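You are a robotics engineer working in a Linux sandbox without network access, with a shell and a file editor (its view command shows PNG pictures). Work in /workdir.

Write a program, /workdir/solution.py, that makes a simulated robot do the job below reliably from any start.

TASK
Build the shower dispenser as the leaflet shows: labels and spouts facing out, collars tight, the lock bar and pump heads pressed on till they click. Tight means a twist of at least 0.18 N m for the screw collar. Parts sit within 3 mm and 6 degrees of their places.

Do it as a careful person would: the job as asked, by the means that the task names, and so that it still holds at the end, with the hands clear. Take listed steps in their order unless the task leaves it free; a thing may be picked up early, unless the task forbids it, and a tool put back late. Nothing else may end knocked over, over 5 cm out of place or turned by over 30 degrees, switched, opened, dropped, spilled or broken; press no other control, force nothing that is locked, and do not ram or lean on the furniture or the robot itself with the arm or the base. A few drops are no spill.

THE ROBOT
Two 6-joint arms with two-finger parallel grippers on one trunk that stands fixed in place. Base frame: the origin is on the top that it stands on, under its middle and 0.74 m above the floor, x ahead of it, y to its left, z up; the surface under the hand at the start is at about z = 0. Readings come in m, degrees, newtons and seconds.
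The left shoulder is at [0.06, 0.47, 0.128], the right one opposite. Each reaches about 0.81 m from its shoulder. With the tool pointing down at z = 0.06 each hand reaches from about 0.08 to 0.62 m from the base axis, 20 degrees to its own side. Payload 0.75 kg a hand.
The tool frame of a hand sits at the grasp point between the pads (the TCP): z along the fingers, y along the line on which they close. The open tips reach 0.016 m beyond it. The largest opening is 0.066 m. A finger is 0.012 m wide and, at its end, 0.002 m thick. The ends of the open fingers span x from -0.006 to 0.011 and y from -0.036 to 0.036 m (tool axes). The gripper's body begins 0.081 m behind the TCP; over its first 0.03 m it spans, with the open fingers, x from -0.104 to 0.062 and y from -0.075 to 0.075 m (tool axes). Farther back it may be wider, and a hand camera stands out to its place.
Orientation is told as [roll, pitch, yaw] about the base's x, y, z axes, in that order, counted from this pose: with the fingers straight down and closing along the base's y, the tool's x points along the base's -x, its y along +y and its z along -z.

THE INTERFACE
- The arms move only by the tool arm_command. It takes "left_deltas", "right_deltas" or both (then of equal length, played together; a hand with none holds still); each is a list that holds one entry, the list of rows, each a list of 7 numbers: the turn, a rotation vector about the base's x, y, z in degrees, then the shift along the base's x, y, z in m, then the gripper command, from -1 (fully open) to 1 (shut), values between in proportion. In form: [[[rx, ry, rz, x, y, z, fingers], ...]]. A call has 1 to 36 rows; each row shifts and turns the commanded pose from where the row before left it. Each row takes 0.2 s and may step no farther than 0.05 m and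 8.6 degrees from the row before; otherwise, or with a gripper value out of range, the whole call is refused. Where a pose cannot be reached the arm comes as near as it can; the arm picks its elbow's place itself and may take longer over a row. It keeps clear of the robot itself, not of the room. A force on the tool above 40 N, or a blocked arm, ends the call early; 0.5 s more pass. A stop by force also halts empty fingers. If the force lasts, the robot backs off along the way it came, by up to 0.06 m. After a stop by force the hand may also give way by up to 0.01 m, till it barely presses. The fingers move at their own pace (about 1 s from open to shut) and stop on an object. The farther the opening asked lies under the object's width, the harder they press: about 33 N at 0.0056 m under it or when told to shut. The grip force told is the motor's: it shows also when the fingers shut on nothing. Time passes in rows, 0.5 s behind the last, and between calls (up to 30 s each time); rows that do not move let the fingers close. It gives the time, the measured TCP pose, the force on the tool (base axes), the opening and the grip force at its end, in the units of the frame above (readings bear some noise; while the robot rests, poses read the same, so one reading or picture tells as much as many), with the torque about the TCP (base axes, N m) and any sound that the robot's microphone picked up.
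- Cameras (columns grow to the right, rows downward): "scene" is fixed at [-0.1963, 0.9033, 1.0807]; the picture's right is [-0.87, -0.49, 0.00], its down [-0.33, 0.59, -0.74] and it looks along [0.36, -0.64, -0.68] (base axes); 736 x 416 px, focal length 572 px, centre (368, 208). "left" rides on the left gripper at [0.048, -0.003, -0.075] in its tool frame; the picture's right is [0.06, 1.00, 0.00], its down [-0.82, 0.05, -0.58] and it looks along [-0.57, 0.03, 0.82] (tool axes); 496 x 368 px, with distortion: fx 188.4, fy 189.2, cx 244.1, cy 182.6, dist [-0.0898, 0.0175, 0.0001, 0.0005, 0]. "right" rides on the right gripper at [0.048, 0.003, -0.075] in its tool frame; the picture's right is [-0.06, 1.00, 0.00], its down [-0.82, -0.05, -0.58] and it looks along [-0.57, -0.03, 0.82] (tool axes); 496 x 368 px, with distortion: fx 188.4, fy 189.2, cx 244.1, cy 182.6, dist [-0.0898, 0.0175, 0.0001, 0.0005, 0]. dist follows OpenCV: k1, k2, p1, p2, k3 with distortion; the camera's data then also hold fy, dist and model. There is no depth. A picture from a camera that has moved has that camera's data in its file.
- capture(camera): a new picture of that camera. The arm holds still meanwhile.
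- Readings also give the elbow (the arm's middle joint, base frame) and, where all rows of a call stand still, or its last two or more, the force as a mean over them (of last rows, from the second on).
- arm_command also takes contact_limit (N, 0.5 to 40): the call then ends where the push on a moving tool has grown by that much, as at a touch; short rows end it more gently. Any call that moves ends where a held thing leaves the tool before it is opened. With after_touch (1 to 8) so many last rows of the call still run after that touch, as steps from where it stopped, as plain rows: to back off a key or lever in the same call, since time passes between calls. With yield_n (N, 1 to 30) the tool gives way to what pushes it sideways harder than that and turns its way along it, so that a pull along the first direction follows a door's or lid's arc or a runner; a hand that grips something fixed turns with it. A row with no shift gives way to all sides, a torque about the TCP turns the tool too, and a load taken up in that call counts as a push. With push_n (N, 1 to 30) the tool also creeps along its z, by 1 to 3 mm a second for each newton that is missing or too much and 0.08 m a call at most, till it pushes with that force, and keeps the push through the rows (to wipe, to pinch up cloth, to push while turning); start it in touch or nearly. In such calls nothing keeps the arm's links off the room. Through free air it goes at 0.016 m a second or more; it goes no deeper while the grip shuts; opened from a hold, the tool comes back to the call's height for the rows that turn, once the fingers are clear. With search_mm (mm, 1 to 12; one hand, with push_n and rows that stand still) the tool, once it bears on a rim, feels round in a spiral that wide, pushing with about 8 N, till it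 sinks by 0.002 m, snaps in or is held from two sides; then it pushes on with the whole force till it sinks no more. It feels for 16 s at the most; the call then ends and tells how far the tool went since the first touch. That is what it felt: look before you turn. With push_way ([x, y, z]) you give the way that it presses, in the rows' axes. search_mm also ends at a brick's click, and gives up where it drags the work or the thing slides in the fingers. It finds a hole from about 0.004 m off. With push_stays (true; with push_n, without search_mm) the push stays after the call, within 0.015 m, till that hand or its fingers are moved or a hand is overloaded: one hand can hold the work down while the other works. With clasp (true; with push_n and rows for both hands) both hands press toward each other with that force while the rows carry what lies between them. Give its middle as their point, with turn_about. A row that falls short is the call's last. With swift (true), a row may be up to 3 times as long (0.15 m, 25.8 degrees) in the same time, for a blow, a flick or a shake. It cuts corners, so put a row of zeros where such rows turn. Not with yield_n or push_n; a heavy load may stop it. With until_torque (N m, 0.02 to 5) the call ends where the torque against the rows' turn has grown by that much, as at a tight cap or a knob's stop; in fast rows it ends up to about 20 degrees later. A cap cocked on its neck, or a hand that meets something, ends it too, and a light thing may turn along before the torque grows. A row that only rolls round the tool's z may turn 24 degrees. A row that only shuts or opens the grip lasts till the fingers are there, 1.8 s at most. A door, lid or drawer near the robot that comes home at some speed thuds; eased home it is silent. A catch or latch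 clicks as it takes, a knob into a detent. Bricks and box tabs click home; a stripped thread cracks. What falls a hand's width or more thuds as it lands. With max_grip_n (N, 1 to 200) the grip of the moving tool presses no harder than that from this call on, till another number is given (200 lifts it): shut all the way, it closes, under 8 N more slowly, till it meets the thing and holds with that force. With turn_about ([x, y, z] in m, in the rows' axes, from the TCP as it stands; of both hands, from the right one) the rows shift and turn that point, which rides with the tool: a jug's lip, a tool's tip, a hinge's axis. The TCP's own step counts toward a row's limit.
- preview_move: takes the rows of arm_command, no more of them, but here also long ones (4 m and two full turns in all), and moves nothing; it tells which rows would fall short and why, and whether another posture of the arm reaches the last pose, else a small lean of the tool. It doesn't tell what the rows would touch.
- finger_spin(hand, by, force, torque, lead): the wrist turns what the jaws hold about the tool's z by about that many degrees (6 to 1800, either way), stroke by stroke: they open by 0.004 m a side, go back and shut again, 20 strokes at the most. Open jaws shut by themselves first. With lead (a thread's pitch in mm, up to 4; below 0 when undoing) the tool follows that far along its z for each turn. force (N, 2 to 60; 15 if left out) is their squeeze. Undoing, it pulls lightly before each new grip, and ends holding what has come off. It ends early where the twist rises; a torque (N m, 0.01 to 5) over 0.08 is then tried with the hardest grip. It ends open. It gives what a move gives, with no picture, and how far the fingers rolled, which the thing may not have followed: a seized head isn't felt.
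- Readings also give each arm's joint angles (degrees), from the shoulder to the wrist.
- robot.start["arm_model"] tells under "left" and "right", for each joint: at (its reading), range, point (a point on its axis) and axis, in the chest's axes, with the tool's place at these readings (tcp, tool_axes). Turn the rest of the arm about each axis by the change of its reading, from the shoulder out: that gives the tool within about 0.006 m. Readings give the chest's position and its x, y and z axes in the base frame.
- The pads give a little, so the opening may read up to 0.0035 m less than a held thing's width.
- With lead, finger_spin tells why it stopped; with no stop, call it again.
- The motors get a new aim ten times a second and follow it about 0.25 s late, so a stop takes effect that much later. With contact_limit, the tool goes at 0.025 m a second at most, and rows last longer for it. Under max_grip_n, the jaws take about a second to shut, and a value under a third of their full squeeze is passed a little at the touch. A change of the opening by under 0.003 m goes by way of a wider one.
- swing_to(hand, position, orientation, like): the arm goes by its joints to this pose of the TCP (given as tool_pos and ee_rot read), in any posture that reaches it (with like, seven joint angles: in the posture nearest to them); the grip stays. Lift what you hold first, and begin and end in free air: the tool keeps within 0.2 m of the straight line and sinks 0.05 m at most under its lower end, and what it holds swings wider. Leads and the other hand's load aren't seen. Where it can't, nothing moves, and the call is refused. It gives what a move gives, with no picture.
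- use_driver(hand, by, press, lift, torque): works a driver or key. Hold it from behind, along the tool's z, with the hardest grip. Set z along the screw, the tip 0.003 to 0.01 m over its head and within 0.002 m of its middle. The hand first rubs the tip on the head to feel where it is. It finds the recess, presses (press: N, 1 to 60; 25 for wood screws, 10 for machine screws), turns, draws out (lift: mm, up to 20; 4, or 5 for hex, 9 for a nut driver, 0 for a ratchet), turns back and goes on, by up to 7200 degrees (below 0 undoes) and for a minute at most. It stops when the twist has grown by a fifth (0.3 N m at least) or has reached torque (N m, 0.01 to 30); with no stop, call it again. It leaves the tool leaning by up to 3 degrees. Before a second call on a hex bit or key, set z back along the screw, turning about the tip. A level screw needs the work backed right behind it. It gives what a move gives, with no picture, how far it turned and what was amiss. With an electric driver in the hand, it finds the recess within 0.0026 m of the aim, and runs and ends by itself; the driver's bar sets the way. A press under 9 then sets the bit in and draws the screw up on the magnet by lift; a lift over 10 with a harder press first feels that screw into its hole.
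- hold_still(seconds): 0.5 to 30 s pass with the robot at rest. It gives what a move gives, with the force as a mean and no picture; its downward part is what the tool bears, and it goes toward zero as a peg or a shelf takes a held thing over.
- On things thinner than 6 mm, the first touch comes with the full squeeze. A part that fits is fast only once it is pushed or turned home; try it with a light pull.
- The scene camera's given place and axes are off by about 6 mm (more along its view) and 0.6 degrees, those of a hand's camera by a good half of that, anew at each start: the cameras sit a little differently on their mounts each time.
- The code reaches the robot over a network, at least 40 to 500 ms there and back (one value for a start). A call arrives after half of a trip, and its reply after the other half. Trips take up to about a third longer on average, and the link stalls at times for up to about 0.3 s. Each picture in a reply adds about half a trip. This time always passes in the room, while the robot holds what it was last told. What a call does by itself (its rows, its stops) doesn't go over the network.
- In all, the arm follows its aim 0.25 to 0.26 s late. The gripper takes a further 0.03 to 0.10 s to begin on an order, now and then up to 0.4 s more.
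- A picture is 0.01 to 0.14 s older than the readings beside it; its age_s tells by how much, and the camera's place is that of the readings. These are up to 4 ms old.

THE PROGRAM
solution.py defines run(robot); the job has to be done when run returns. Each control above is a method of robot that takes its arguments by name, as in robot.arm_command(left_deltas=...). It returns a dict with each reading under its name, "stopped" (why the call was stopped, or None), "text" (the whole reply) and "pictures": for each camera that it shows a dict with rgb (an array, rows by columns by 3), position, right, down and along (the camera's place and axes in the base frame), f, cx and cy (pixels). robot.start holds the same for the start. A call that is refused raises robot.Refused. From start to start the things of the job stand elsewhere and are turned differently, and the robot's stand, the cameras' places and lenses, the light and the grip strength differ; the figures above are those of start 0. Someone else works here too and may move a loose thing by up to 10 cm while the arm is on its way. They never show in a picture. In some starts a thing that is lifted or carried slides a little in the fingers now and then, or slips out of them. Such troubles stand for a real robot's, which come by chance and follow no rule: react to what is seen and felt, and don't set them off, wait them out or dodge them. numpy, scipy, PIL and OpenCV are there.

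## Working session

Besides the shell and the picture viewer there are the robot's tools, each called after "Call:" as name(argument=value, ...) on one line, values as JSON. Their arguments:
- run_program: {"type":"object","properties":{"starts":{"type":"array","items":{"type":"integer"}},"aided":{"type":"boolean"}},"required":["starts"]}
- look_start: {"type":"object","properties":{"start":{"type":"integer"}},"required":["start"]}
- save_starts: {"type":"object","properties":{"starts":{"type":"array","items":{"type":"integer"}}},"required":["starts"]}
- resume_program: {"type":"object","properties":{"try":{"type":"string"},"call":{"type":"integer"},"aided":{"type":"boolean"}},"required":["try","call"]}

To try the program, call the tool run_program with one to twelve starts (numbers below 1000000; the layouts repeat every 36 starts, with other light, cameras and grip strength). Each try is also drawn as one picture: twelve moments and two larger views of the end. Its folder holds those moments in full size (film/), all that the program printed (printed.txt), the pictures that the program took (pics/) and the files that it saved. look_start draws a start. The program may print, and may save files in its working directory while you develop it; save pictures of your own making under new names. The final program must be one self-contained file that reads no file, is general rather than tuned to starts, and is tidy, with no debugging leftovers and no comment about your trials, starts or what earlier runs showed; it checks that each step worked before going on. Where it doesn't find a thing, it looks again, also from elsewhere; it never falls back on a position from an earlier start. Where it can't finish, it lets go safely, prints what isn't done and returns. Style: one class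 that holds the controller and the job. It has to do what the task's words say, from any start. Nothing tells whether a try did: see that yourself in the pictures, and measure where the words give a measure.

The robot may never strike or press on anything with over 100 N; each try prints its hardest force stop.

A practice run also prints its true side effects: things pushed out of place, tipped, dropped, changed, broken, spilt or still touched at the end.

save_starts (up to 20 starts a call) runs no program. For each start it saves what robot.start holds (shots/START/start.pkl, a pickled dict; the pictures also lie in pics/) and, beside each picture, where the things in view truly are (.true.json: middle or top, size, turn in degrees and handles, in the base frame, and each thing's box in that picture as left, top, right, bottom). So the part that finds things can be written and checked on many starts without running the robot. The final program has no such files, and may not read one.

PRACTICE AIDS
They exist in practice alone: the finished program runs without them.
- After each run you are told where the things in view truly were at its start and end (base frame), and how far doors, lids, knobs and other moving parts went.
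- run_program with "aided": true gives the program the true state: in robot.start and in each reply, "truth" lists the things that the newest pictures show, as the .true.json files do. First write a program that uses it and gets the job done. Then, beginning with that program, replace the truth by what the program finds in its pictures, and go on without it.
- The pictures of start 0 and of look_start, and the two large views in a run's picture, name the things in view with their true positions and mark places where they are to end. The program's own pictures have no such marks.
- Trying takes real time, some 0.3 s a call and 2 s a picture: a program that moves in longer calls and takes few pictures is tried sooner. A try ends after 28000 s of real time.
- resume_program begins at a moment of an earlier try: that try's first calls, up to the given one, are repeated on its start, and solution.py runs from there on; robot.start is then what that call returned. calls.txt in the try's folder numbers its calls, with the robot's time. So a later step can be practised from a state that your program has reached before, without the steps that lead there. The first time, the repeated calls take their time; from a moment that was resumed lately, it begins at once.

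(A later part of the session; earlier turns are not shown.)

Call:
run_program(starts=[140,141,142,143,144,145,146,154])

```text
start 140: the program ran to its end; ended at 1491 s after 821 calls; force stops 0; side effects: none; picture: runs/046_start140/film.png
truly, at the start (base frame, m): orange dispenser bottle middle [0.447, 0.158, 0.071], turned -146.0 degrees; dip tube pump middle [0.395, -0.23, 0.094], turned -90.0 degrees; white dispenser bottle middle [0.514, 0.408, 0.071], turned -143.0 degrees; dip tube pump middle [0.395, -0.29, 0.094], turned -90.0 degrees; green dispenser bottle middle [0.399, 0.007, 0.071], turned -79.0 degrees; dip tube pump middle [0.395, -0.35, 0.094], turned -90.0 degrees; screw collar middle [0.225, 0.077, 0.009], turned 128.0 degrees; pump head middle [0.226, -0.43, 0.011], turned -135.0 degrees; screw collar middle [0.488, -0.065, 0.009], turned 123.0 degrees; pump head middle [0.197, -0.284, 0.011], turned -168.0 degrees; screw collar middle [0.162, 0.04, 0.009], turned -39.0 degrees; pump head middle [0.402, -0.114, 0.011], turned 131.0 degrees; lock bar middle [0.262, 0.43, 0.011], turned 121.0 degrees; leaflet middle [0.639, -0.015, 0.133], turned -89.0 degrees
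truly, at the end (base frame, m): orange dispenser bottle middle [0.3, 0.068, 0.079], turned -93.0 degrees; dip tube pump middle [0.3, 0.068, 0.106], turned -48.0 degrees; white dispenser bottle middle [0.3, 0.0, 0.079], turned -93.0 degrees; dip tube pump middle [0.3, 0.001, 0.106], turned -70.0 degrees; green dispenser bottle middle [0.3, -0.068, 0.079], turned -93.0 degrees; dip tube pump middle [0.299, -0.068, 0.106], turned -47.0 degrees; screw collar middle [0.3, 0.068, 0.146], turned -12.0 degrees; pump head middle [0.287, -0.068, 0.186], turned -89.0 degrees; screw collar middle [0.3, -0.068, 0.146], turned 118.0 degrees; pump head middle [0.288, 0.0, 0.186], turned -89.0 degrees; screw collar middle [0.3, 0.0, 0.146], turned -35.0 degrees; pump head middle [0.288, 0.068, 0.186], turned -89.0 degrees; lock bar middle [0.3, 0.0, 0.137], turned -90.0 degrees
Setback: the green slipped out of the fingers
Setback: the fingers came off the collar
The dispenser is built.

start 141: the program ran to its end; ended at 1508 s after 803 calls; force stops 0; side effects: none; picture: runs/046_start141/film.png
truly, at the start (base frame, m): orange dispenser bottle middle [0.454, -0.054, 0.071], turned -39.0 degrees; dip tube pump middle [0.395, -0.23, 0.094], turned -90.0 degrees; white dispenser bottle middle [0.134, 0.347, 0.071], turned -167.0 degrees; dip tube pump middle [0.395, -0.29, 0.094], turned -90.0 degrees; green dispenser bottle middle [0.15, -0.036, 0.071], turned -134.0 degrees; dip tube pump middle [0.395, -0.35, 0.094], turned -90.0 degrees; screw collar middle [0.193, 0.056, 0.009], turned -161.0 degrees; pump head middle [0.203, -0.107, 0.011], turned 72.0 degrees; screw collar middle [0.389, 0.042, 0.009], turned -16.0 degrees; pump head middle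 [0.233, -0.46, 0.011], turned -72.0 degrees; screw collar middle [0.428, -0.415, 0.009], turned 114.0 degrees; pump head middle [0.366, -0.487, 0.011], turned 52.0 degrees; lock bar middle [0.295, 0.502, 0.003], turned -8.0 degrees; leaflet middle [0.651, -0.035, 0.133], turned -88.0 degrees
truly, at the end (base frame, m): orange dispenser bottle middle [0.3, 0.068, 0.079], turned -93.0 degrees; dip tube pump middle [0.3, 0.068, 0.106], turned -42.0 degrees; white dispenser bottle middle [0.299, 0.0, 0.079], turned -92.0 degrees; dip tube pump middle [0.3, 0.0, 0.106], turned -55.0 degrees; green dispenser bottle middle [0.3, -0.068, 0.079], turned -93.0 degrees; dip tube pump middle [0.3, -0.068, 0.106], turned -44.0 degrees; screw collar middle [0.3, 0.068, 0.146], turned -111.0 degrees; pump head middle [0.287, 0.069, 0.186], turned -92.0 degrees; screw collar middle [0.299, 0.0, 0.146], turned 137.0 degrees; pump head middle [0.287, 0.0, 0.186], turned -90.0 degrees; screw collar middle [0.3, -0.068, 0.146], turned 126.0 degrees; pump head middle [0.288, -0.068, 0.186], turned -90.0 degrees; lock bar middle [0.3, 0.0, 0.137], turned 90.0 degrees
The dispenser is built.

start 142: the program ran to its end; ended at 1334 s after 790 calls; force stops 0; side effects: none; picture: runs/046_start142/film.png
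truly, at the start (base frame, m): orange dispenser bottle middle [0.148, 0.052, 0.071], turned 81.0 degrees; dip tube pump middle [0.395, -0.23, 0.094], turned -90.0 degrees; white dispenser bottle middle [0.476, 0.184, 0.071], turned -76.0 degrees; dip tube pump middle [0.395, -0.29, 0.094], turned -90.0 degrees; green dispenser bottle middle [0.445, 0.379, 0.071], turned -32.0 degrees; dip tube pump middle [0.395, -0.35, 0.094], turned -90.0 degrees; screw collar middle [0.467, -0.084, 0.009], turned -158.0 degrees; pump head middle [0.221, -0.251, 0.011], turned 49.0 degrees; screw collar middle [0.246, -0.327, 0.009], turned 53.0 degrees; pump head middle [0.186, -0.161, 0.011], turned -24.0 degrees; screw collar middle [0.154, -0.321, 0.009], turned -41.0 degrees; pump head middle [0.186, -0.019, 0.011], turned 107.0 degrees; lock bar middle [0.13, 0.215, 0.005], turned -144.0 degrees; leaflet middle [0.639, 0.114, 0.133], turned -91.0 degrees
truly, at the end (base frame, m): orange dispenser bottle middle [0.3, 0.068, 0.079], turned -93.0 degrees; white dispenser bottle middle [0.3, 0.0, 0.079], turned -93.0 degrees; green dispenser bottle middle [0.3, -0.068, 0.079], turned -92.0 degrees; dip tube pump middle [0.3, -0.067, 0.106], turned -61.0 degrees; screw collar middle [0.3, 0.068, 0.146], turned -149.0 degrees; pump head middle [0.287, -0.067, 0.186], turned -92.0 degrees; screw collar middle [0.3, -0.068, 0.146], turned 54.0 degrees; pump head middle [0.288, 0.0, 0.186], turned -89.0 degrees; screw collar middle [0.3, 0.0, 0.146], turned 73.0 degrees; pump head middle [0.287, 0.069, 0.186], turned -91.0 degrees; lock bar middle [0.3, 0.0, 0.137], turned 90.0 degrees
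The dispenser is built.

start 143: the program ran to its end; ended at 1427 s after 882 calls; force stops 0; side effects: none; picture: runs/046_start143/film.png
truly, at the start (base frame, m): orange dispenser bottle middle [0.165, 0.305, 0.071], turned -135.0 degrees; dip tube pump middle [0.395, -0.23, 0.094], turned -90.0 degrees; white dispenser bottle middle [0.14, 0.16, 0.071], turned -31.0 degrees; dip tube pump middle [0.395, -0.29, 0.094], turned -90.0 degrees; green dispenser bottle middle [0.425, 0.114, 0.071], turned -138.0 degrees; dip tube pump middle [0.395, -0.35, 0.094], turned -90.0 degrees; screw collar middle [0.275, -0.32, 0.009], turned -115.0 degrees; pump head middle [0.536, -0.215, 0.011], turned -121.0 degrees; screw collar middle [0.157, -0.314, 0.009], turned 103.0 degrees; pump head middle [0.468, -0.052, 0.011], turned 72.0 degrees; screw collar middle [0.307, -0.199, 0.009], turned -53.0 degrees; pump head middle [0.363, 0.028, 0.011], turned -101.0 degrees; lock bar middle [0.433, 0.473, 0.003], turned -97.0 degrees; leaflet middle [0.638, 0.083, 0.133], turned -97.0 degrees
truly, at the end (base frame, m): orange dispenser bottle middle [0.3, 0.068, 0.079], turned -92.0 degrees; dip tube pump middle [0.299, 0.068, 0.106], turned -60.0 degrees; white dispenser bottle middle [0.3, 0.0, 0.079], turned -93.0 degrees; dip tube pump middle [0.3, 0.0, 0.106], turned -63.0 degrees; green dispenser bottle middle [0.3, -0.068, 0.079], turned -92.0 degrees; dip tube pump middle [0.301, -0.068, 0.106], turned -48.0 degrees; screw collar middle [0.3, -0.068, 0.146], turned -140.0 degrees; pump head middle [0.288, -0.068, 0.186], turned -88.0 degrees; screw collar middle [0.3, 0.0, 0.146], turned 150.0 degrees; pump head middle [0.288, 0.0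, 0.187], turned -91.0 degrees; screw collar middle [0.3, 0.068, 0.146], turned 1.0 degrees; pump head middle [0.287, 0.068, 0.188], turned -88.0 degrees; lock bar middle [0.3, 0.0, 0.137], turned -90.0 degrees
The dispenser is built.

start 144: the program ran to its end; ended at 1206 s after 772 calls; force stops 0; side effects: none; picture: runs/046_start144/film.png
truly, at the start (base frame, m): orange dispenser bottle middle [0.428, 0.224, 0.071], turned -115.0 degrees; dip tube pump middle [0.345, -0.08, 0.094], turned -90.0 degrees; white dispenser bottle middle [0.392, 0.439, 0.071], turned -28.0 degrees; dip tube pump middle [0.345, -0.14, 0.094], turned -90.0 degrees; green dispenser bottle middle [0.112, 0.225, 0.071], turned 33.0 degrees; dip tube pump middle [0.345, -0.2, 0.094], turned -90.0 degrees; screw collar middle [0.284, -0.206, 0.009], turned -160.0 degrees; screw collar middle [0.402, 0.085, 0.009], turned -13.0 degrees; pump head middle [0.425, -0.091, 0.011], turned 150.0 degrees; screw collar middle [0.126, 0.13, 0.009], turned 116.0 degrees; pump head middle [0.059, 0.1, 0.011], turned -74.0 degrees; lock bar middle [0.295, 0.335, 0.012], turned -12.0 degrees; leaflet middle [0.595, 0.179, 0.133], turned -87.0 degrees
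truly, at the end (base frame, m): orange dispenser bottle middle [0.25, 0.218, 0.079], turned -93.0 degrees; dip tube pump middle [0.249, 0.218, 0.106], turned -94.0 degrees; white dispenser bottle middle [0.25, 0.15, 0.079], turned -93.0 degrees; dip tube pump middle [0.249, 0.15, 0.106], turned -96.0 degrees; green dispenser bottle middle [0.25, 0.082, 0.079], turned -92.0 degrees; dip tube pump middle [0.25, 0.082, 0.106], turned -46.0 degrees; screw collar middle [0.25, 0.082, 0.146], turned -97.0 degrees; pump head middle [0.238, 0.081, 0.186], turned -88.0 degrees; screw collar middle [0.25, 0.15, 0.146], turned -37.0 degrees; pump head middle [0.237, 0.151, 0.187], turned -92.0 degrees; screw collar middle [0.25, 0.218, 0.146], turned 133.0 degrees; pump head middle [0.237, 0.219, 0.186], turned -90.0 degrees; lock bar middle [0.25, 0.15, 0.137], turned -90.0 degrees
The dispenser is built.

start 145: the program ran to its end; ended at 1362 s after 859 calls; force stops 0; side effects: none; picture: runs/046_start145/film.png
truly, at the start (base frame, m): orange dispenser bottle middle [0.404, 0.105, 0.071], turned -105.0 degrees; dip tube pump middle [0.395, -0.33, 0.094], turned -90.0 degrees; white dispenser bottle middle [0.363, 0.39, 0.071], turned -141.0 degrees; dip tube pump middle [0.395, -0.39, 0.094], turned -90.0 degrees; green dispenser bottle middle [0.452, -0.107, 0.071], turned -31.0 degrees; dip tube pump middle [0.395, -0.45, 0.094], turned -90.0 degrees; screw collar middle [0.184, -0.038, 0.009], turned 48.0 degrees; pump head middle [0.312, -0.427, 0.011], turned 112.0 degrees; screw collar middle [0.252, -0.502, 0.009], turned -121.0 degrees; pump head middle [0.19, -0.223, 0.011], turned 171.0 degrees; screw collar middle [0.371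, -0.146, 0.009], turned 125.0 degrees; pump head middle [0.424, -0.191, 0.011], turned 180.0 degrees; lock bar middle [0.264, 0.357, 0.014], turned 97.0 degrees; leaflet middle [0.629, -0.147, 0.133], turned -89.0 degrees
truly, at the end (base frame, m): orange dispenser bottle middle [0.3, -0.032, 0.079], turned -92.0 degrees; dip tube pump middle [0.3, -0.032, 0.106], turned -53.0 degrees; white dispenser bottle middle [0.301, -0.1, 0.079], turned -92.0 degrees; dip tube pump middle [0.3, -0.099, 0.106], turned -44.0 degrees; green dispenser bottle middle [0.3, -0.168, 0.079], turned -93.0 degrees; dip tube pump middle [0.3, -0.167, 0.106], turned -49.0 degrees; screw collar middle [0.3, -0.032, 0.146], turned 24.0 degrees; pump head middle [0.288, -0.167, 0.186], turned -92.0 degrees; screw collar middle [0.3, -0.168, 0.146], turned -65.0 degrees; pump head middle [0.288, -0.099, 0.186], turned -90.0 degrees; screw collar middle [0.301, -0.1, 0.146], turned 50.0 degrees; pump head middle [0.288, -0.032, 0.186], turned -88.0 degrees; lock bar middle [0.3, -0.1, 0.137], turned 90.0 degrees
The dispenser is built.

start 146: the program ran to its end; ended at 1450 s after 833 calls; force stops 0; side effects: none; picture: runs/046_start146/film.png
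truly, at the start (base frame, m): orange dispenser bottle middle [0.438, 0.153, 0.071], turned 66.0 degrees; dip tube pump middle [0.345, -0.28, 0.094], turned -90.0 degrees; white dispenser bottle middle [0.362, 0.42, 0.071], turned -131.0 degrees; dip tube pump middle [0.345, -0.34, 0.094], turned -90.0 degrees; green dispenser bottle middle [0.103, -0.027, 0.071], turned -64.0 degrees; dip tube pump middle [0.345, -0.4, 0.094], turned -90.0 degrees; screw collar middle [0.202, -0.438, 0.009], turned 107.0 degrees; pump head middle [0.431, -0.084, 0.011], turned -15.0 degrees; screw collar middle [0.414, -0.171, 0.009], turned 11.0 degrees; pump head middle [0.396, -0.002, 0.011], turned -162.0 degrees; screw collar middle [0.43, -0.49, 0.009], turned -26.0 degrees; pump head middle [0.363, -0.07, 0.011], turned 74.0 degrees; lock bar middle [0.124, 0.241, 0.011], turned -29.0 degrees; leaflet middle [0.6, -0.087, 0.133], turned -93.0 degrees
truly, at the end (base frame, m): orange dispenser bottle middle [0.25, 0.018, 0.079], turned -92.0 degrees; dip tube pump middle [0.25, 0.018, 0.106], turned -37.0 degrees; white dispenser bottle middle [0.25, -0.05, 0.079], turned -93.0 degrees; dip tube pump middle [0.251, -0.05, 0.106], turned -50.0 degrees; green dispenser bottle middle [0.25, -0.118, 0.079], turned -93.0 degrees; dip tube pump middle [0.25, -0.118, 0.106], turned -47.0 degrees; screw collar middle [0.25, -0.05, 0.146], turned -70.0 degrees; pump head middle [0.238, -0.118, 0.186], turned -91.0 degrees; screw collar middle [0.25, 0.018, 0.146], turned 27.0 degrees; pump head middle [0.237, 0.018, 0.186], turned -90.0 degrees; screw collar middle [0.25, -0.118, 0.146], turned 17.0 degrees; pump head middle [0.238, -0.05, 0.186], turned -90.0 degrees; lock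 bar middle [0.25, -0.05, 0.137], turned 90.0 degrees
The dispenser is built.

start 154: the program ran to its end; ended at 1427 s after 853 calls; force stops 0; side effects: none; picture: runs/046_start154/film.png
truly, at the start (base frame, m): orange dispenser bottle middle [0.43, 0.123, 0.071], turned -145.0 degrees; dip tube pump middle [0.395, -0.23, 0.094], turned -90.0 degrees; white dispenser bottle middle [0.088, 0.147, 0.071], turned 179.0 degrees; dip tube pump middle [0.395, -0.29, 0.094], turned -90.0 degrees; green dispenser bottle middle [0.137, -0.006, 0.071], turned -157.0 degrees; dip tube pump middle [0.395, -0.35, 0.094], turned -90.0 degrees; screw collar middle [0.216, -0.055, 0.009], turned -73.0 degrees; pump head middle [0.425, -0.041, 0.011], turned 75.0 degrees; screw collar middle [0.199, -0.373, 0.009], turned -20.0 degrees; pump head middle [0.314, -0.211, 0.011], turned 161.0 degrees; screw collar middle [0.126, -0.191, 0.009], turned -61.0 degrees; pump head middle [0.379, -0.128, 0.011], turned 180.0 degrees; lock bar middle [0.167, 0.317, 0.006], turned -19.0 degrees; leaflet middle [0.604, 0.034, 0.133], turned -84.0 degrees
truly, at the end (base frame, m): orange dispenser bottle middle [0.3, 0.068, 0.079], turned -93.0 degrees; dip tube pump middle [0.299, 0.068, 0.106], turned -30.0 degrees; white dispenser bottle middle [0.3, 0.0, 0.079], turned -93.0 degrees; dip tube pump middle [0.3, 0.0, 0.106], turned -65.0 degrees; green dispenser bottle middle [0.3, -0.068, 0.079], turned -93.0 degrees; dip tube pump middle [0.3, -0.068, 0.106], turned -48.0 degrees; screw collar middle [0.3, 0.068, 0.146], turned -76.0 degrees; pump head middle [0.287, 0.067, 0.186], turned -88.0 degrees; screw collar middle [0.3, -0.068, 0.146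], turned -37.0 degrees; pump head middle [0.288, -0.068, 0.186], turned -90.0 degrees; screw collar middle [0.3, 0.0, 0.146], turned -91.0 degrees; pump head middle [0.288, 0.0, 0.186], turned -92.0 degrees; lock bar middle [0.3, 0.0, 0.137], turned 90.0 degrees
The dispenser is built.
```

```bash
cd /workdir; cmp solution.py dev/solution_046.py && echo same
```

```text
same
```

Call:
run_program(starts=[147,148,149,150,151,175])

```text
start 147: the program ran to its end; ended at 1349 s after 868 calls; force stops 0; side effects: none; picture: runs/047_start147/film.png
truly, at the start (base frame, m): orange dispenser bottle middle [0.322, 0.157, 0.071], turned 119.0 degrees; dip tube pump middle [0.345, -0.18, 0.094], turned -90.0 degrees; white dispenser bottle middle [0.344, 0.442, 0.071], turned 60.0 degrees; dip tube pump middle [0.345, -0.24, 0.094], turned -90.0 degrees; green dispenser bottle middle [0.282, 0.306, 0.071], turned -179.0 degrees; dip tube pump middle [0.345, -0.3, 0.094], turned -90.0 degrees; screw collar middle [0.371, 0.049, 0.009], turned -33.0 degrees; pump head middle [0.206, -0.383, 0.011], turned -86.0 degrees; screw collar middle [0.086, 0.01, 0.009], turned -86.0 degrees; pump head middle [0.448, -0.206, 0.011], turned -127.0 degrees; screw collar middle [0.356, -0.054, 0.009], turned 127.0 degrees; pump head middle [0.123, -0.101, 0.011], turned 22.0 degrees; lock bar middle [0.057, 0.231, 0.003], turned 170.0 degrees; leaflet middle [0.601, 0.013, 0.133], turned -88.0 degrees
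truly, at the end (base frame, m): orange dispenser bottle middle [0.25, 0.118, 0.079], turned -93.0 degrees; dip tube pump middle [0.249, 0.118, 0.106], turned -44.0 degrees; white dispenser bottle middle [0.25, 0.05, 0.079], turned -93.0 degrees; dip tube pump middle [0.25, 0.05, 0.106], turned -65.0 degrees; green dispenser bottle middle [0.251, -0.017, 0.079], turned -91.0 degrees; dip tube pump middle [0.251, -0.018, 0.106], turned -48.0 degrees; screw collar middle [0.25, 0.118, 0.146], turned -56.0 degrees; pump head middle [0.238, -0.017, 0.186], turned -92.0 degrees; screw collar middle [0.25, 0.05, 0.146], turned 91.0 degrees; pump head middle [0.237, 0.051, 0.186], turned -92.0 degrees; screw collar middle [0.251, -0.017, 0.146], turned 143.0 degrees; pump head middle [0.237, 0.118, 0.186], turned -90.0 degrees; lock bar middle [0.25, 0.05, 0.137], turned 90.0 degrees
The dispenser is built.

start 148: the program ran to its end; ended at 1423 s after 763 calls; force stops 0; side effects: none; picture: runs/047_start148/film.png
truly, at the start (base frame, m): orange dispenser bottle middle [0.259, 0.149, 0.071], turned -122.0 degrees; dip tube pump middle [0.345, -0.38, 0.094], turned -90.0 degrees; white dispenser bottle middle [0.151, -0.007, 0.071], turned -25.0 degrees; dip tube pump middle [0.345, -0.44, 0.094], turned -90.0 degrees; green dispenser bottle middle [0.368, -0.047, 0.071], turned 66.0 degrees; dip tube pump middle [0.345, -0.5, 0.094], turned -90.0 degrees; screw collar middle [0.353, -0.321, 0.009], turned -155.0 degrees; pump head middle [0.386, -0.131, 0.011], turned -98.0 degrees; screw collar middle [0.424, -0.293, 0.009], turned -101.0 degrees; pump head middle [0.124, -0.125, 0.011], turned -178.0 degrees; screw collar middle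 [0.197, -0.625, 0.009], turned -88.0 degrees; pump head middle [0.351, -0.201, 0.011], turned -120.0 degrees; lock bar middle [0.189, 0.288, 0.014], turned -9.0 degrees; leaflet middle [0.576, -0.19, 0.133], turned -88.0 degrees
truly, at the end (base frame, m): orange dispenser bottle middle [0.25, -0.082, 0.079], turned -93.0 degrees; white dispenser bottle middle [0.25, -0.15, 0.079], turned -93.0 degrees; green dispenser bottle middle [0.251, -0.218, 0.079], turned -92.0 degrees; dip tube pump middle [0.25, -0.218, 0.106], turned -33.0 degrees; screw collar middle [0.25, -0.15, 0.146], turned 171.0 degrees; pump head middle [0.237, -0.081, 0.186], turned -93.0 degrees; screw collar middle [0.25, -0.082, 0.146], turned -103.0 degrees; pump head middle [0.238, -0.15, 0.186], turned -90.0 degrees; screw collar middle [0.25, -0.218, 0.146], turned 2.0 degrees; pump head middle [0.238, -0.217, 0.186], turned -92.0 degrees; lock bar middle [0.25, -0.15, 0.137], turned -90.0 degrees; leaflet middle [0.576, -0.19, 0.133], turned -88.0 degrees
The dispenser is built.

start 149: the program ran to its end; ended at 1832 s after 882 calls; force stops 0; side effects: none; picture: runs/047_start149/film.png
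truly, at the start (base frame, m): orange dispenser bottle middle [0.102, -0.01, 0.071], turned -145.0 degrees; dip tube pump middle [0.345, -0.38, 0.094], turned -90.0 degrees; white dispenser bottle middle [0.472, 0.23, 0.071], turned -68.0 degrees; dip tube pump middle [0.345, -0.44, 0.094], turned -90.0 degrees; green dispenser bottle middle [0.332, 0.005, 0.071], turned -17.0 degrees; dip tube pump middle [0.345, -0.5, 0.094], turned -90.0 degrees; screw collar middle [0.03, -0.246, 0.009], turned 40.0 degrees; pump head middle [0.145, -0.242, 0.011], turned -153.0 degrees; screw collar middle [0.466, -0.271, 0.009], turned -64.0 degrees; pump head middle [0.273, -0.598, 0.011], turned 81.0 degrees; screw collar middle [0.193, -0.122, 0.009], turned 87.0 degrees; pump head middle [0.362, -0.261, 0.011], turned 169.0 degrees; lock bar middle [0.095, 0.269, 0.003], turned 43.0 degrees; leaflet middle [0.607, -0.079, 0.133], turned -92.0 degrees
truly, at the end (base frame, m): orange dispenser bottle middle [0.25, -0.082, 0.079], turned -93.0 degrees; white dispenser bottle middle [0.25, -0.15, 0.079], turned -93.0 degrees; green dispenser bottle middle [0.25, -0.218, 0.079], turned -93.0 degrees; dip tube pump middle [0.25, -0.218, 0.106], turned -36.0 degrees; screw collar middle [0.25, -0.15, 0.146], turned -17.0 degrees; pump head middle [0.238, -0.081, 0.186], turned -90.0 degrees; screw collar middle [0.25, -0.218, 0.146], turned 29.0 degrees; pump head middle [0.238, -0.218, 0.187], turned -90.0 degrees; screw collar middle [0.25, -0.082, 0.146], turned -33.0 degrees; pump head middle [0.238, -0.15, 0.187], turned -89.0 degrees; lock bar middle [0.25, -0.15, 0.137], turned 90.0 degrees
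The dispenser is built.

start 150: the program ran to its end; ended at 1649 s after 1071 calls; force stops 0; side effects: none; picture: runs/047_start150/film.png
truly, at the start (base frame, m): orange dispenser bottle middle [0.201, 0.259, 0.071], turned -66.0 degrees; dip tube pump middle [0.395, -0.13, 0.094], turned -90.0 degrees; white dispenser bottle middle [0.375, 0.234, 0.071], turned 69.0 degrees; dip tube pump middle [0.395, -0.19, 0.094], turned -90.0 degrees; green dispenser bottle middle [0.374, 0.036, 0.071], turned -92.0 degrees; dip tube pump middle [0.395, -0.25, 0.094], turned -90.0 degrees; screw collar middle [0.17, 0.045, 0.009], turned 117.0 degrees; pump head middle [0.599, -0.203, 0.011], turned -98.0 degrees; screw collar middle [0.486, -0.002, 0.009], turned -35.0 degrees; pump head middle [0.187, -0.045, 0.011], turned 18.0 degrees; screw collar middle [0.116, -0.134, 0.009], turned 92.0 degrees; pump head middle [0.381, -0.343, 0.011], turned -4.0 degrees; lock bar middle [0.494, 0.205, 0.003], turned -76.0 degrees; leaflet middle [0.664, 0.057, 0.133], turned -90.0 degrees
truly, at the end (base frame, m): orange dispenser bottle middle [0.3, 0.168, 0.079], turned -93.0 degrees; dip tube pump middle [0.299, 0.168, 0.106], turned -55.0 degrees; white dispenser bottle middle [0.299, 0.1, 0.079], turned -92.0 degrees; dip tube pump middle [0.299, 0.1, 0.106], turned -31.0 degrees; green dispenser bottle middle [0.301, 0.032, 0.079], turned -92.0 degrees; dip tube pump middle [0.3, 0.032, 0.106], turned -57.0 degrees; screw collar middle [0.3, 0.168, 0.146], turned 130.0 degrees; pump head middle [0.286, 0.101, 0.186], turned -92.0 degrees; screw collar middle [0.299, 0.1, 0.146], turned -40.0 degrees; pump head middle [0.287, 0.168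, 0.186], turned -91.0 degrees; screw collar middle [0.301, 0.032, 0.146], turned 86.0 degrees; pump head middle [0.288, 0.032, 0.186], turned -91.0 degrees; lock bar middle [0.3, 0.1, 0.137], turned -90.0 degrees
Setback: the fingers came off the collar
The dispenser is built.

start 151: the program ran to its end; ended at 1545 s after 869 calls; force stops 0; side effects: none; picture: runs/047_start151/film.png
truly, at the start (base frame, m): orange dispenser bottle middle [0.104, 0.172, 0.071], turned 83.0 degrees; dip tube pump middle [0.395, -0.28, 0.094], turned -90.0 degrees; white dispenser bottle middle [0.28, 0.136, 0.071], turned -8.0 degrees; dip tube pump middle [0.395, -0.34, 0.094], turned -90.0 degrees; green dispenser bottle middle [0.151, 0.003, 0.071], turned 174.0 degrees; dip tube pump middle [0.395, -0.4, 0.094], turned -90.0 degrees; screw collar middle [0.387, 0.042, 0.009], turned 147.0 degrees; pump head middle [0.072, -0.32, 0.011], turned -138.0 degrees; screw collar middle [0.151, -0.216, 0.009], turned -135.0 degrees; pump head middle [0.219, -0.35, 0.011], turned -96.0 degrees; screw collar middle [0.29, -0.534, 0.009], turned 14.0 degrees; pump head middle [0.29, -0.385, 0.011], turned 157.0 degrees; lock bar middle [0.25, 0.371, 0.017], turned -95.0 degrees; leaflet middle [0.635, 0.087, 0.133], turned -83.0 degrees
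truly, at the end (base frame, m): orange dispenser bottle middle [0.301, 0.018, 0.079], turned -91.0 degrees; white dispenser bottle middle [0.299, -0.05, 0.079], turned -90.0 degrees; dip tube pump middle [0.299, -0.05, 0.106], turned -44.0 degrees; green dispenser bottle middle [0.3, -0.117, 0.079], turned -91.0 degrees; dip tube pump middle [0.3, -0.118, 0.106], turned -45.0 degrees; screw collar middle [0.301, 0.018, 0.146], turned -40.0 degrees; pump head middle [0.288, 0.018, 0.186], turned -89.0 degrees; screw collar middle [0.299, -0.05, 0.146], turned -159.0 degrees; pump head middle [0.286, -0.05, 0.186], turned -90.0 degrees; screw collar middle [0.3, -0.117, 0.146], turned 77.0 degrees; pump head middle [0.288, -0.118, 0.187], turned -88.0 degrees; lock bar middle [0.3, -0.05, 0.137], turned 90.0 degrees
Setback: the fingers came off the collar
Setback: the head is not where it was
The dispenser is built.

start 175: the program ran to its end; ended at 1664 s after 905 calls; force stops 0; side effects: none; picture: runs/047_start175/film.png
truly, at the start (base frame, m): orange dispenser bottle middle [0.382, 0.255, 0.071], turned -138.0 degrees; dip tube pump middle [0.345, -0.23, 0.094], turned -90.0 degrees; white dispenser bottle middle [0.361, 0.024, 0.071], turned 140.0 degrees; dip tube pump middle [0.345, -0.29, 0.094], turned -90.0 degrees; green dispenser bottle middle [0.083, 0.301, 0.071], turned -111.0 degrees; dip tube pump middle [0.345, -0.35, 0.094], turned -90.0 degrees; screw collar middle [0.441, -0.095, 0.009], turned 42.0 degrees; pump head middle [0.403, -0.208, 0.011], turned 108.0 degrees; screw collar middle [0.149, 0.096, 0.009], turned -1.0 degrees; pump head middle [0.56, -0.276, 0.011], turned 121.0 degrees; screw collar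 middle [0.111, -0.2, 0.009], turned -61.0 degrees; pump head middle [0.259, -0.32, 0.011], turned -155.0 degrees; lock bar middle [0.153, 0.188, 0.011], turned -172.0 degrees; leaflet middle [0.584, 0.022, 0.133], turned -89.0 degrees
truly, at the end (base frame, m): orange dispenser bottle middle [0.25, 0.068, 0.079], turned -93.0 degrees; dip tube pump middle [0.25, 0.068, 0.106], turned -77.0 degrees; white dispenser bottle middle [0.25, -0.001, 0.079], turned -89.0 degrees; dip tube pump middle [0.25, -0.001, 0.106], turned -64.0 degrees; green dispenser bottle middle [0.25, -0.067, 0.079], turned -92.0 degrees; dip tube pump middle [0.251, -0.068, 0.106], turned -59.0 degrees; screw collar middle [0.25, -0.001, 0.146], turned -91.0 degrees; pump head middle [0.237, 0.068, 0.186], turned -90.0 degrees; screw collar middle [0.25, 0.068, 0.146], turned 71.0 degrees; pump head middle [0.238, -0.001, 0.186], turned -87.0 degrees; screw collar middle [0.25, -0.067, 0.146], turned -92.0 degrees; pump head middle [0.238, -0.068, 0.186], turned -88.0 degrees; lock bar middle [0.25, 0.0, 0.137], turned -90.0 degrees
The dispenser is built.
```

View /workdir/runs/047_start175/film.png

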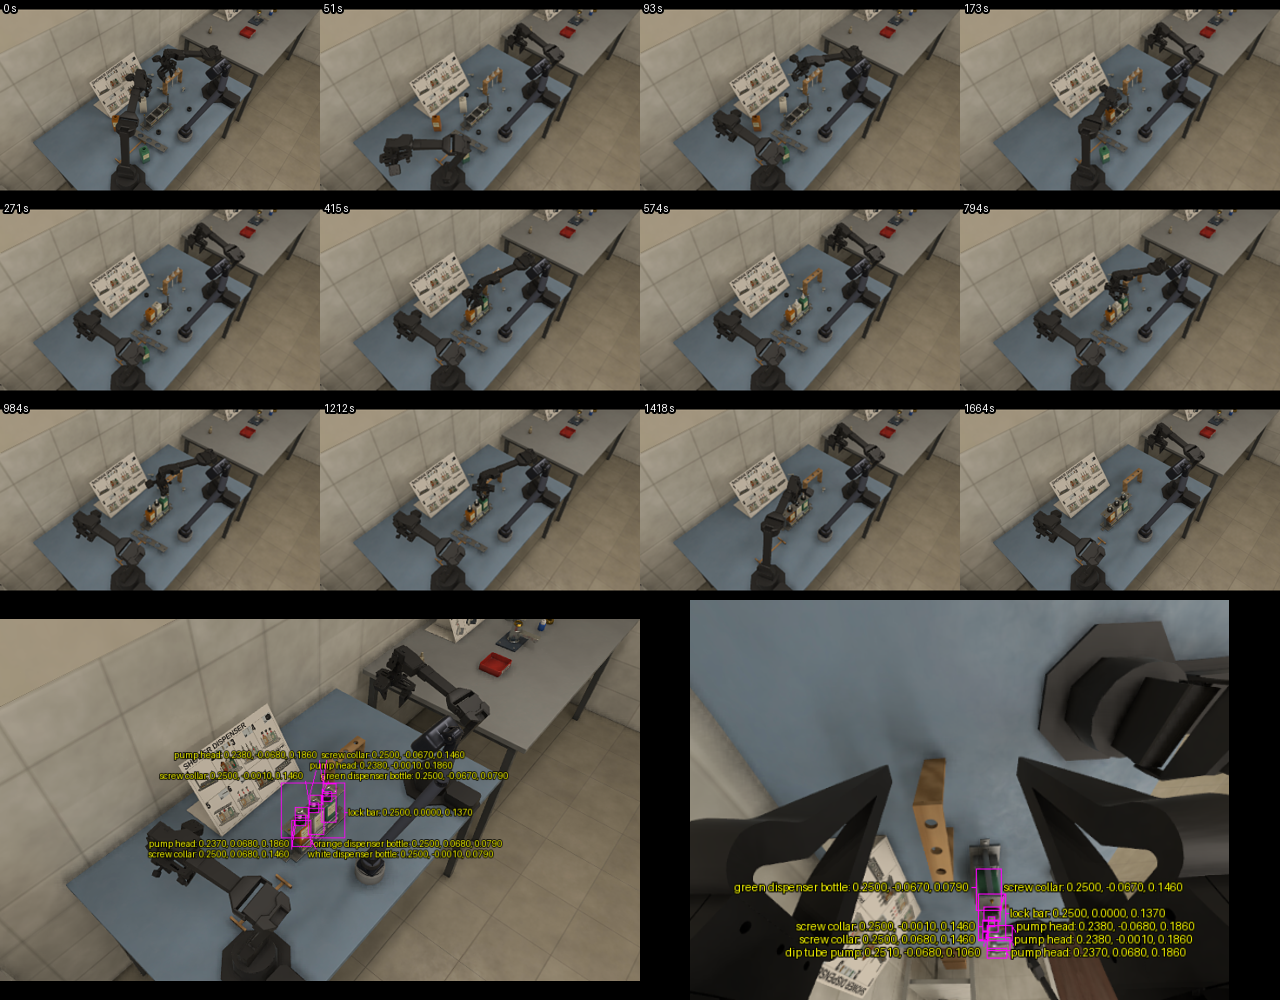

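```bash
cd /workdir; cmp solution.py runs/047_start175/solution.py && cmp solution.py runs/046_start140/solution.py && echo "same file as tried"; grep -n "^import\|^from\|^class\|print(" solution.py; grep -nic "truth\|pickle\|debug\|workdir" solution.py; cat runs/04[67]_*/printed.txt | sort | uniq -c
```

```text
same file as tried
5:from functools import partial
6:from types import SimpleNamespace as Record
8:import cv2
9:import numpy as np
10:from scipy.sparse.csgraph import dijkstra
11:from scipy.spatial.distance import cdist
12:from scipy.spatial.transform import Rotation
1209:class Setback(Exception):
1213:class DispenserBuilder:
1973:                print("Setback:", setback)
1991:        print("Not done: " + ", ".join(name for name, _ in steps) if steps else "The dispenser is built.")
0
      3 Setback: the fingers came off the collar
      1 Setback: the green slipped out of the fingers
      1 Setback: the head is not where it was
     14 The dispenser is built.
```

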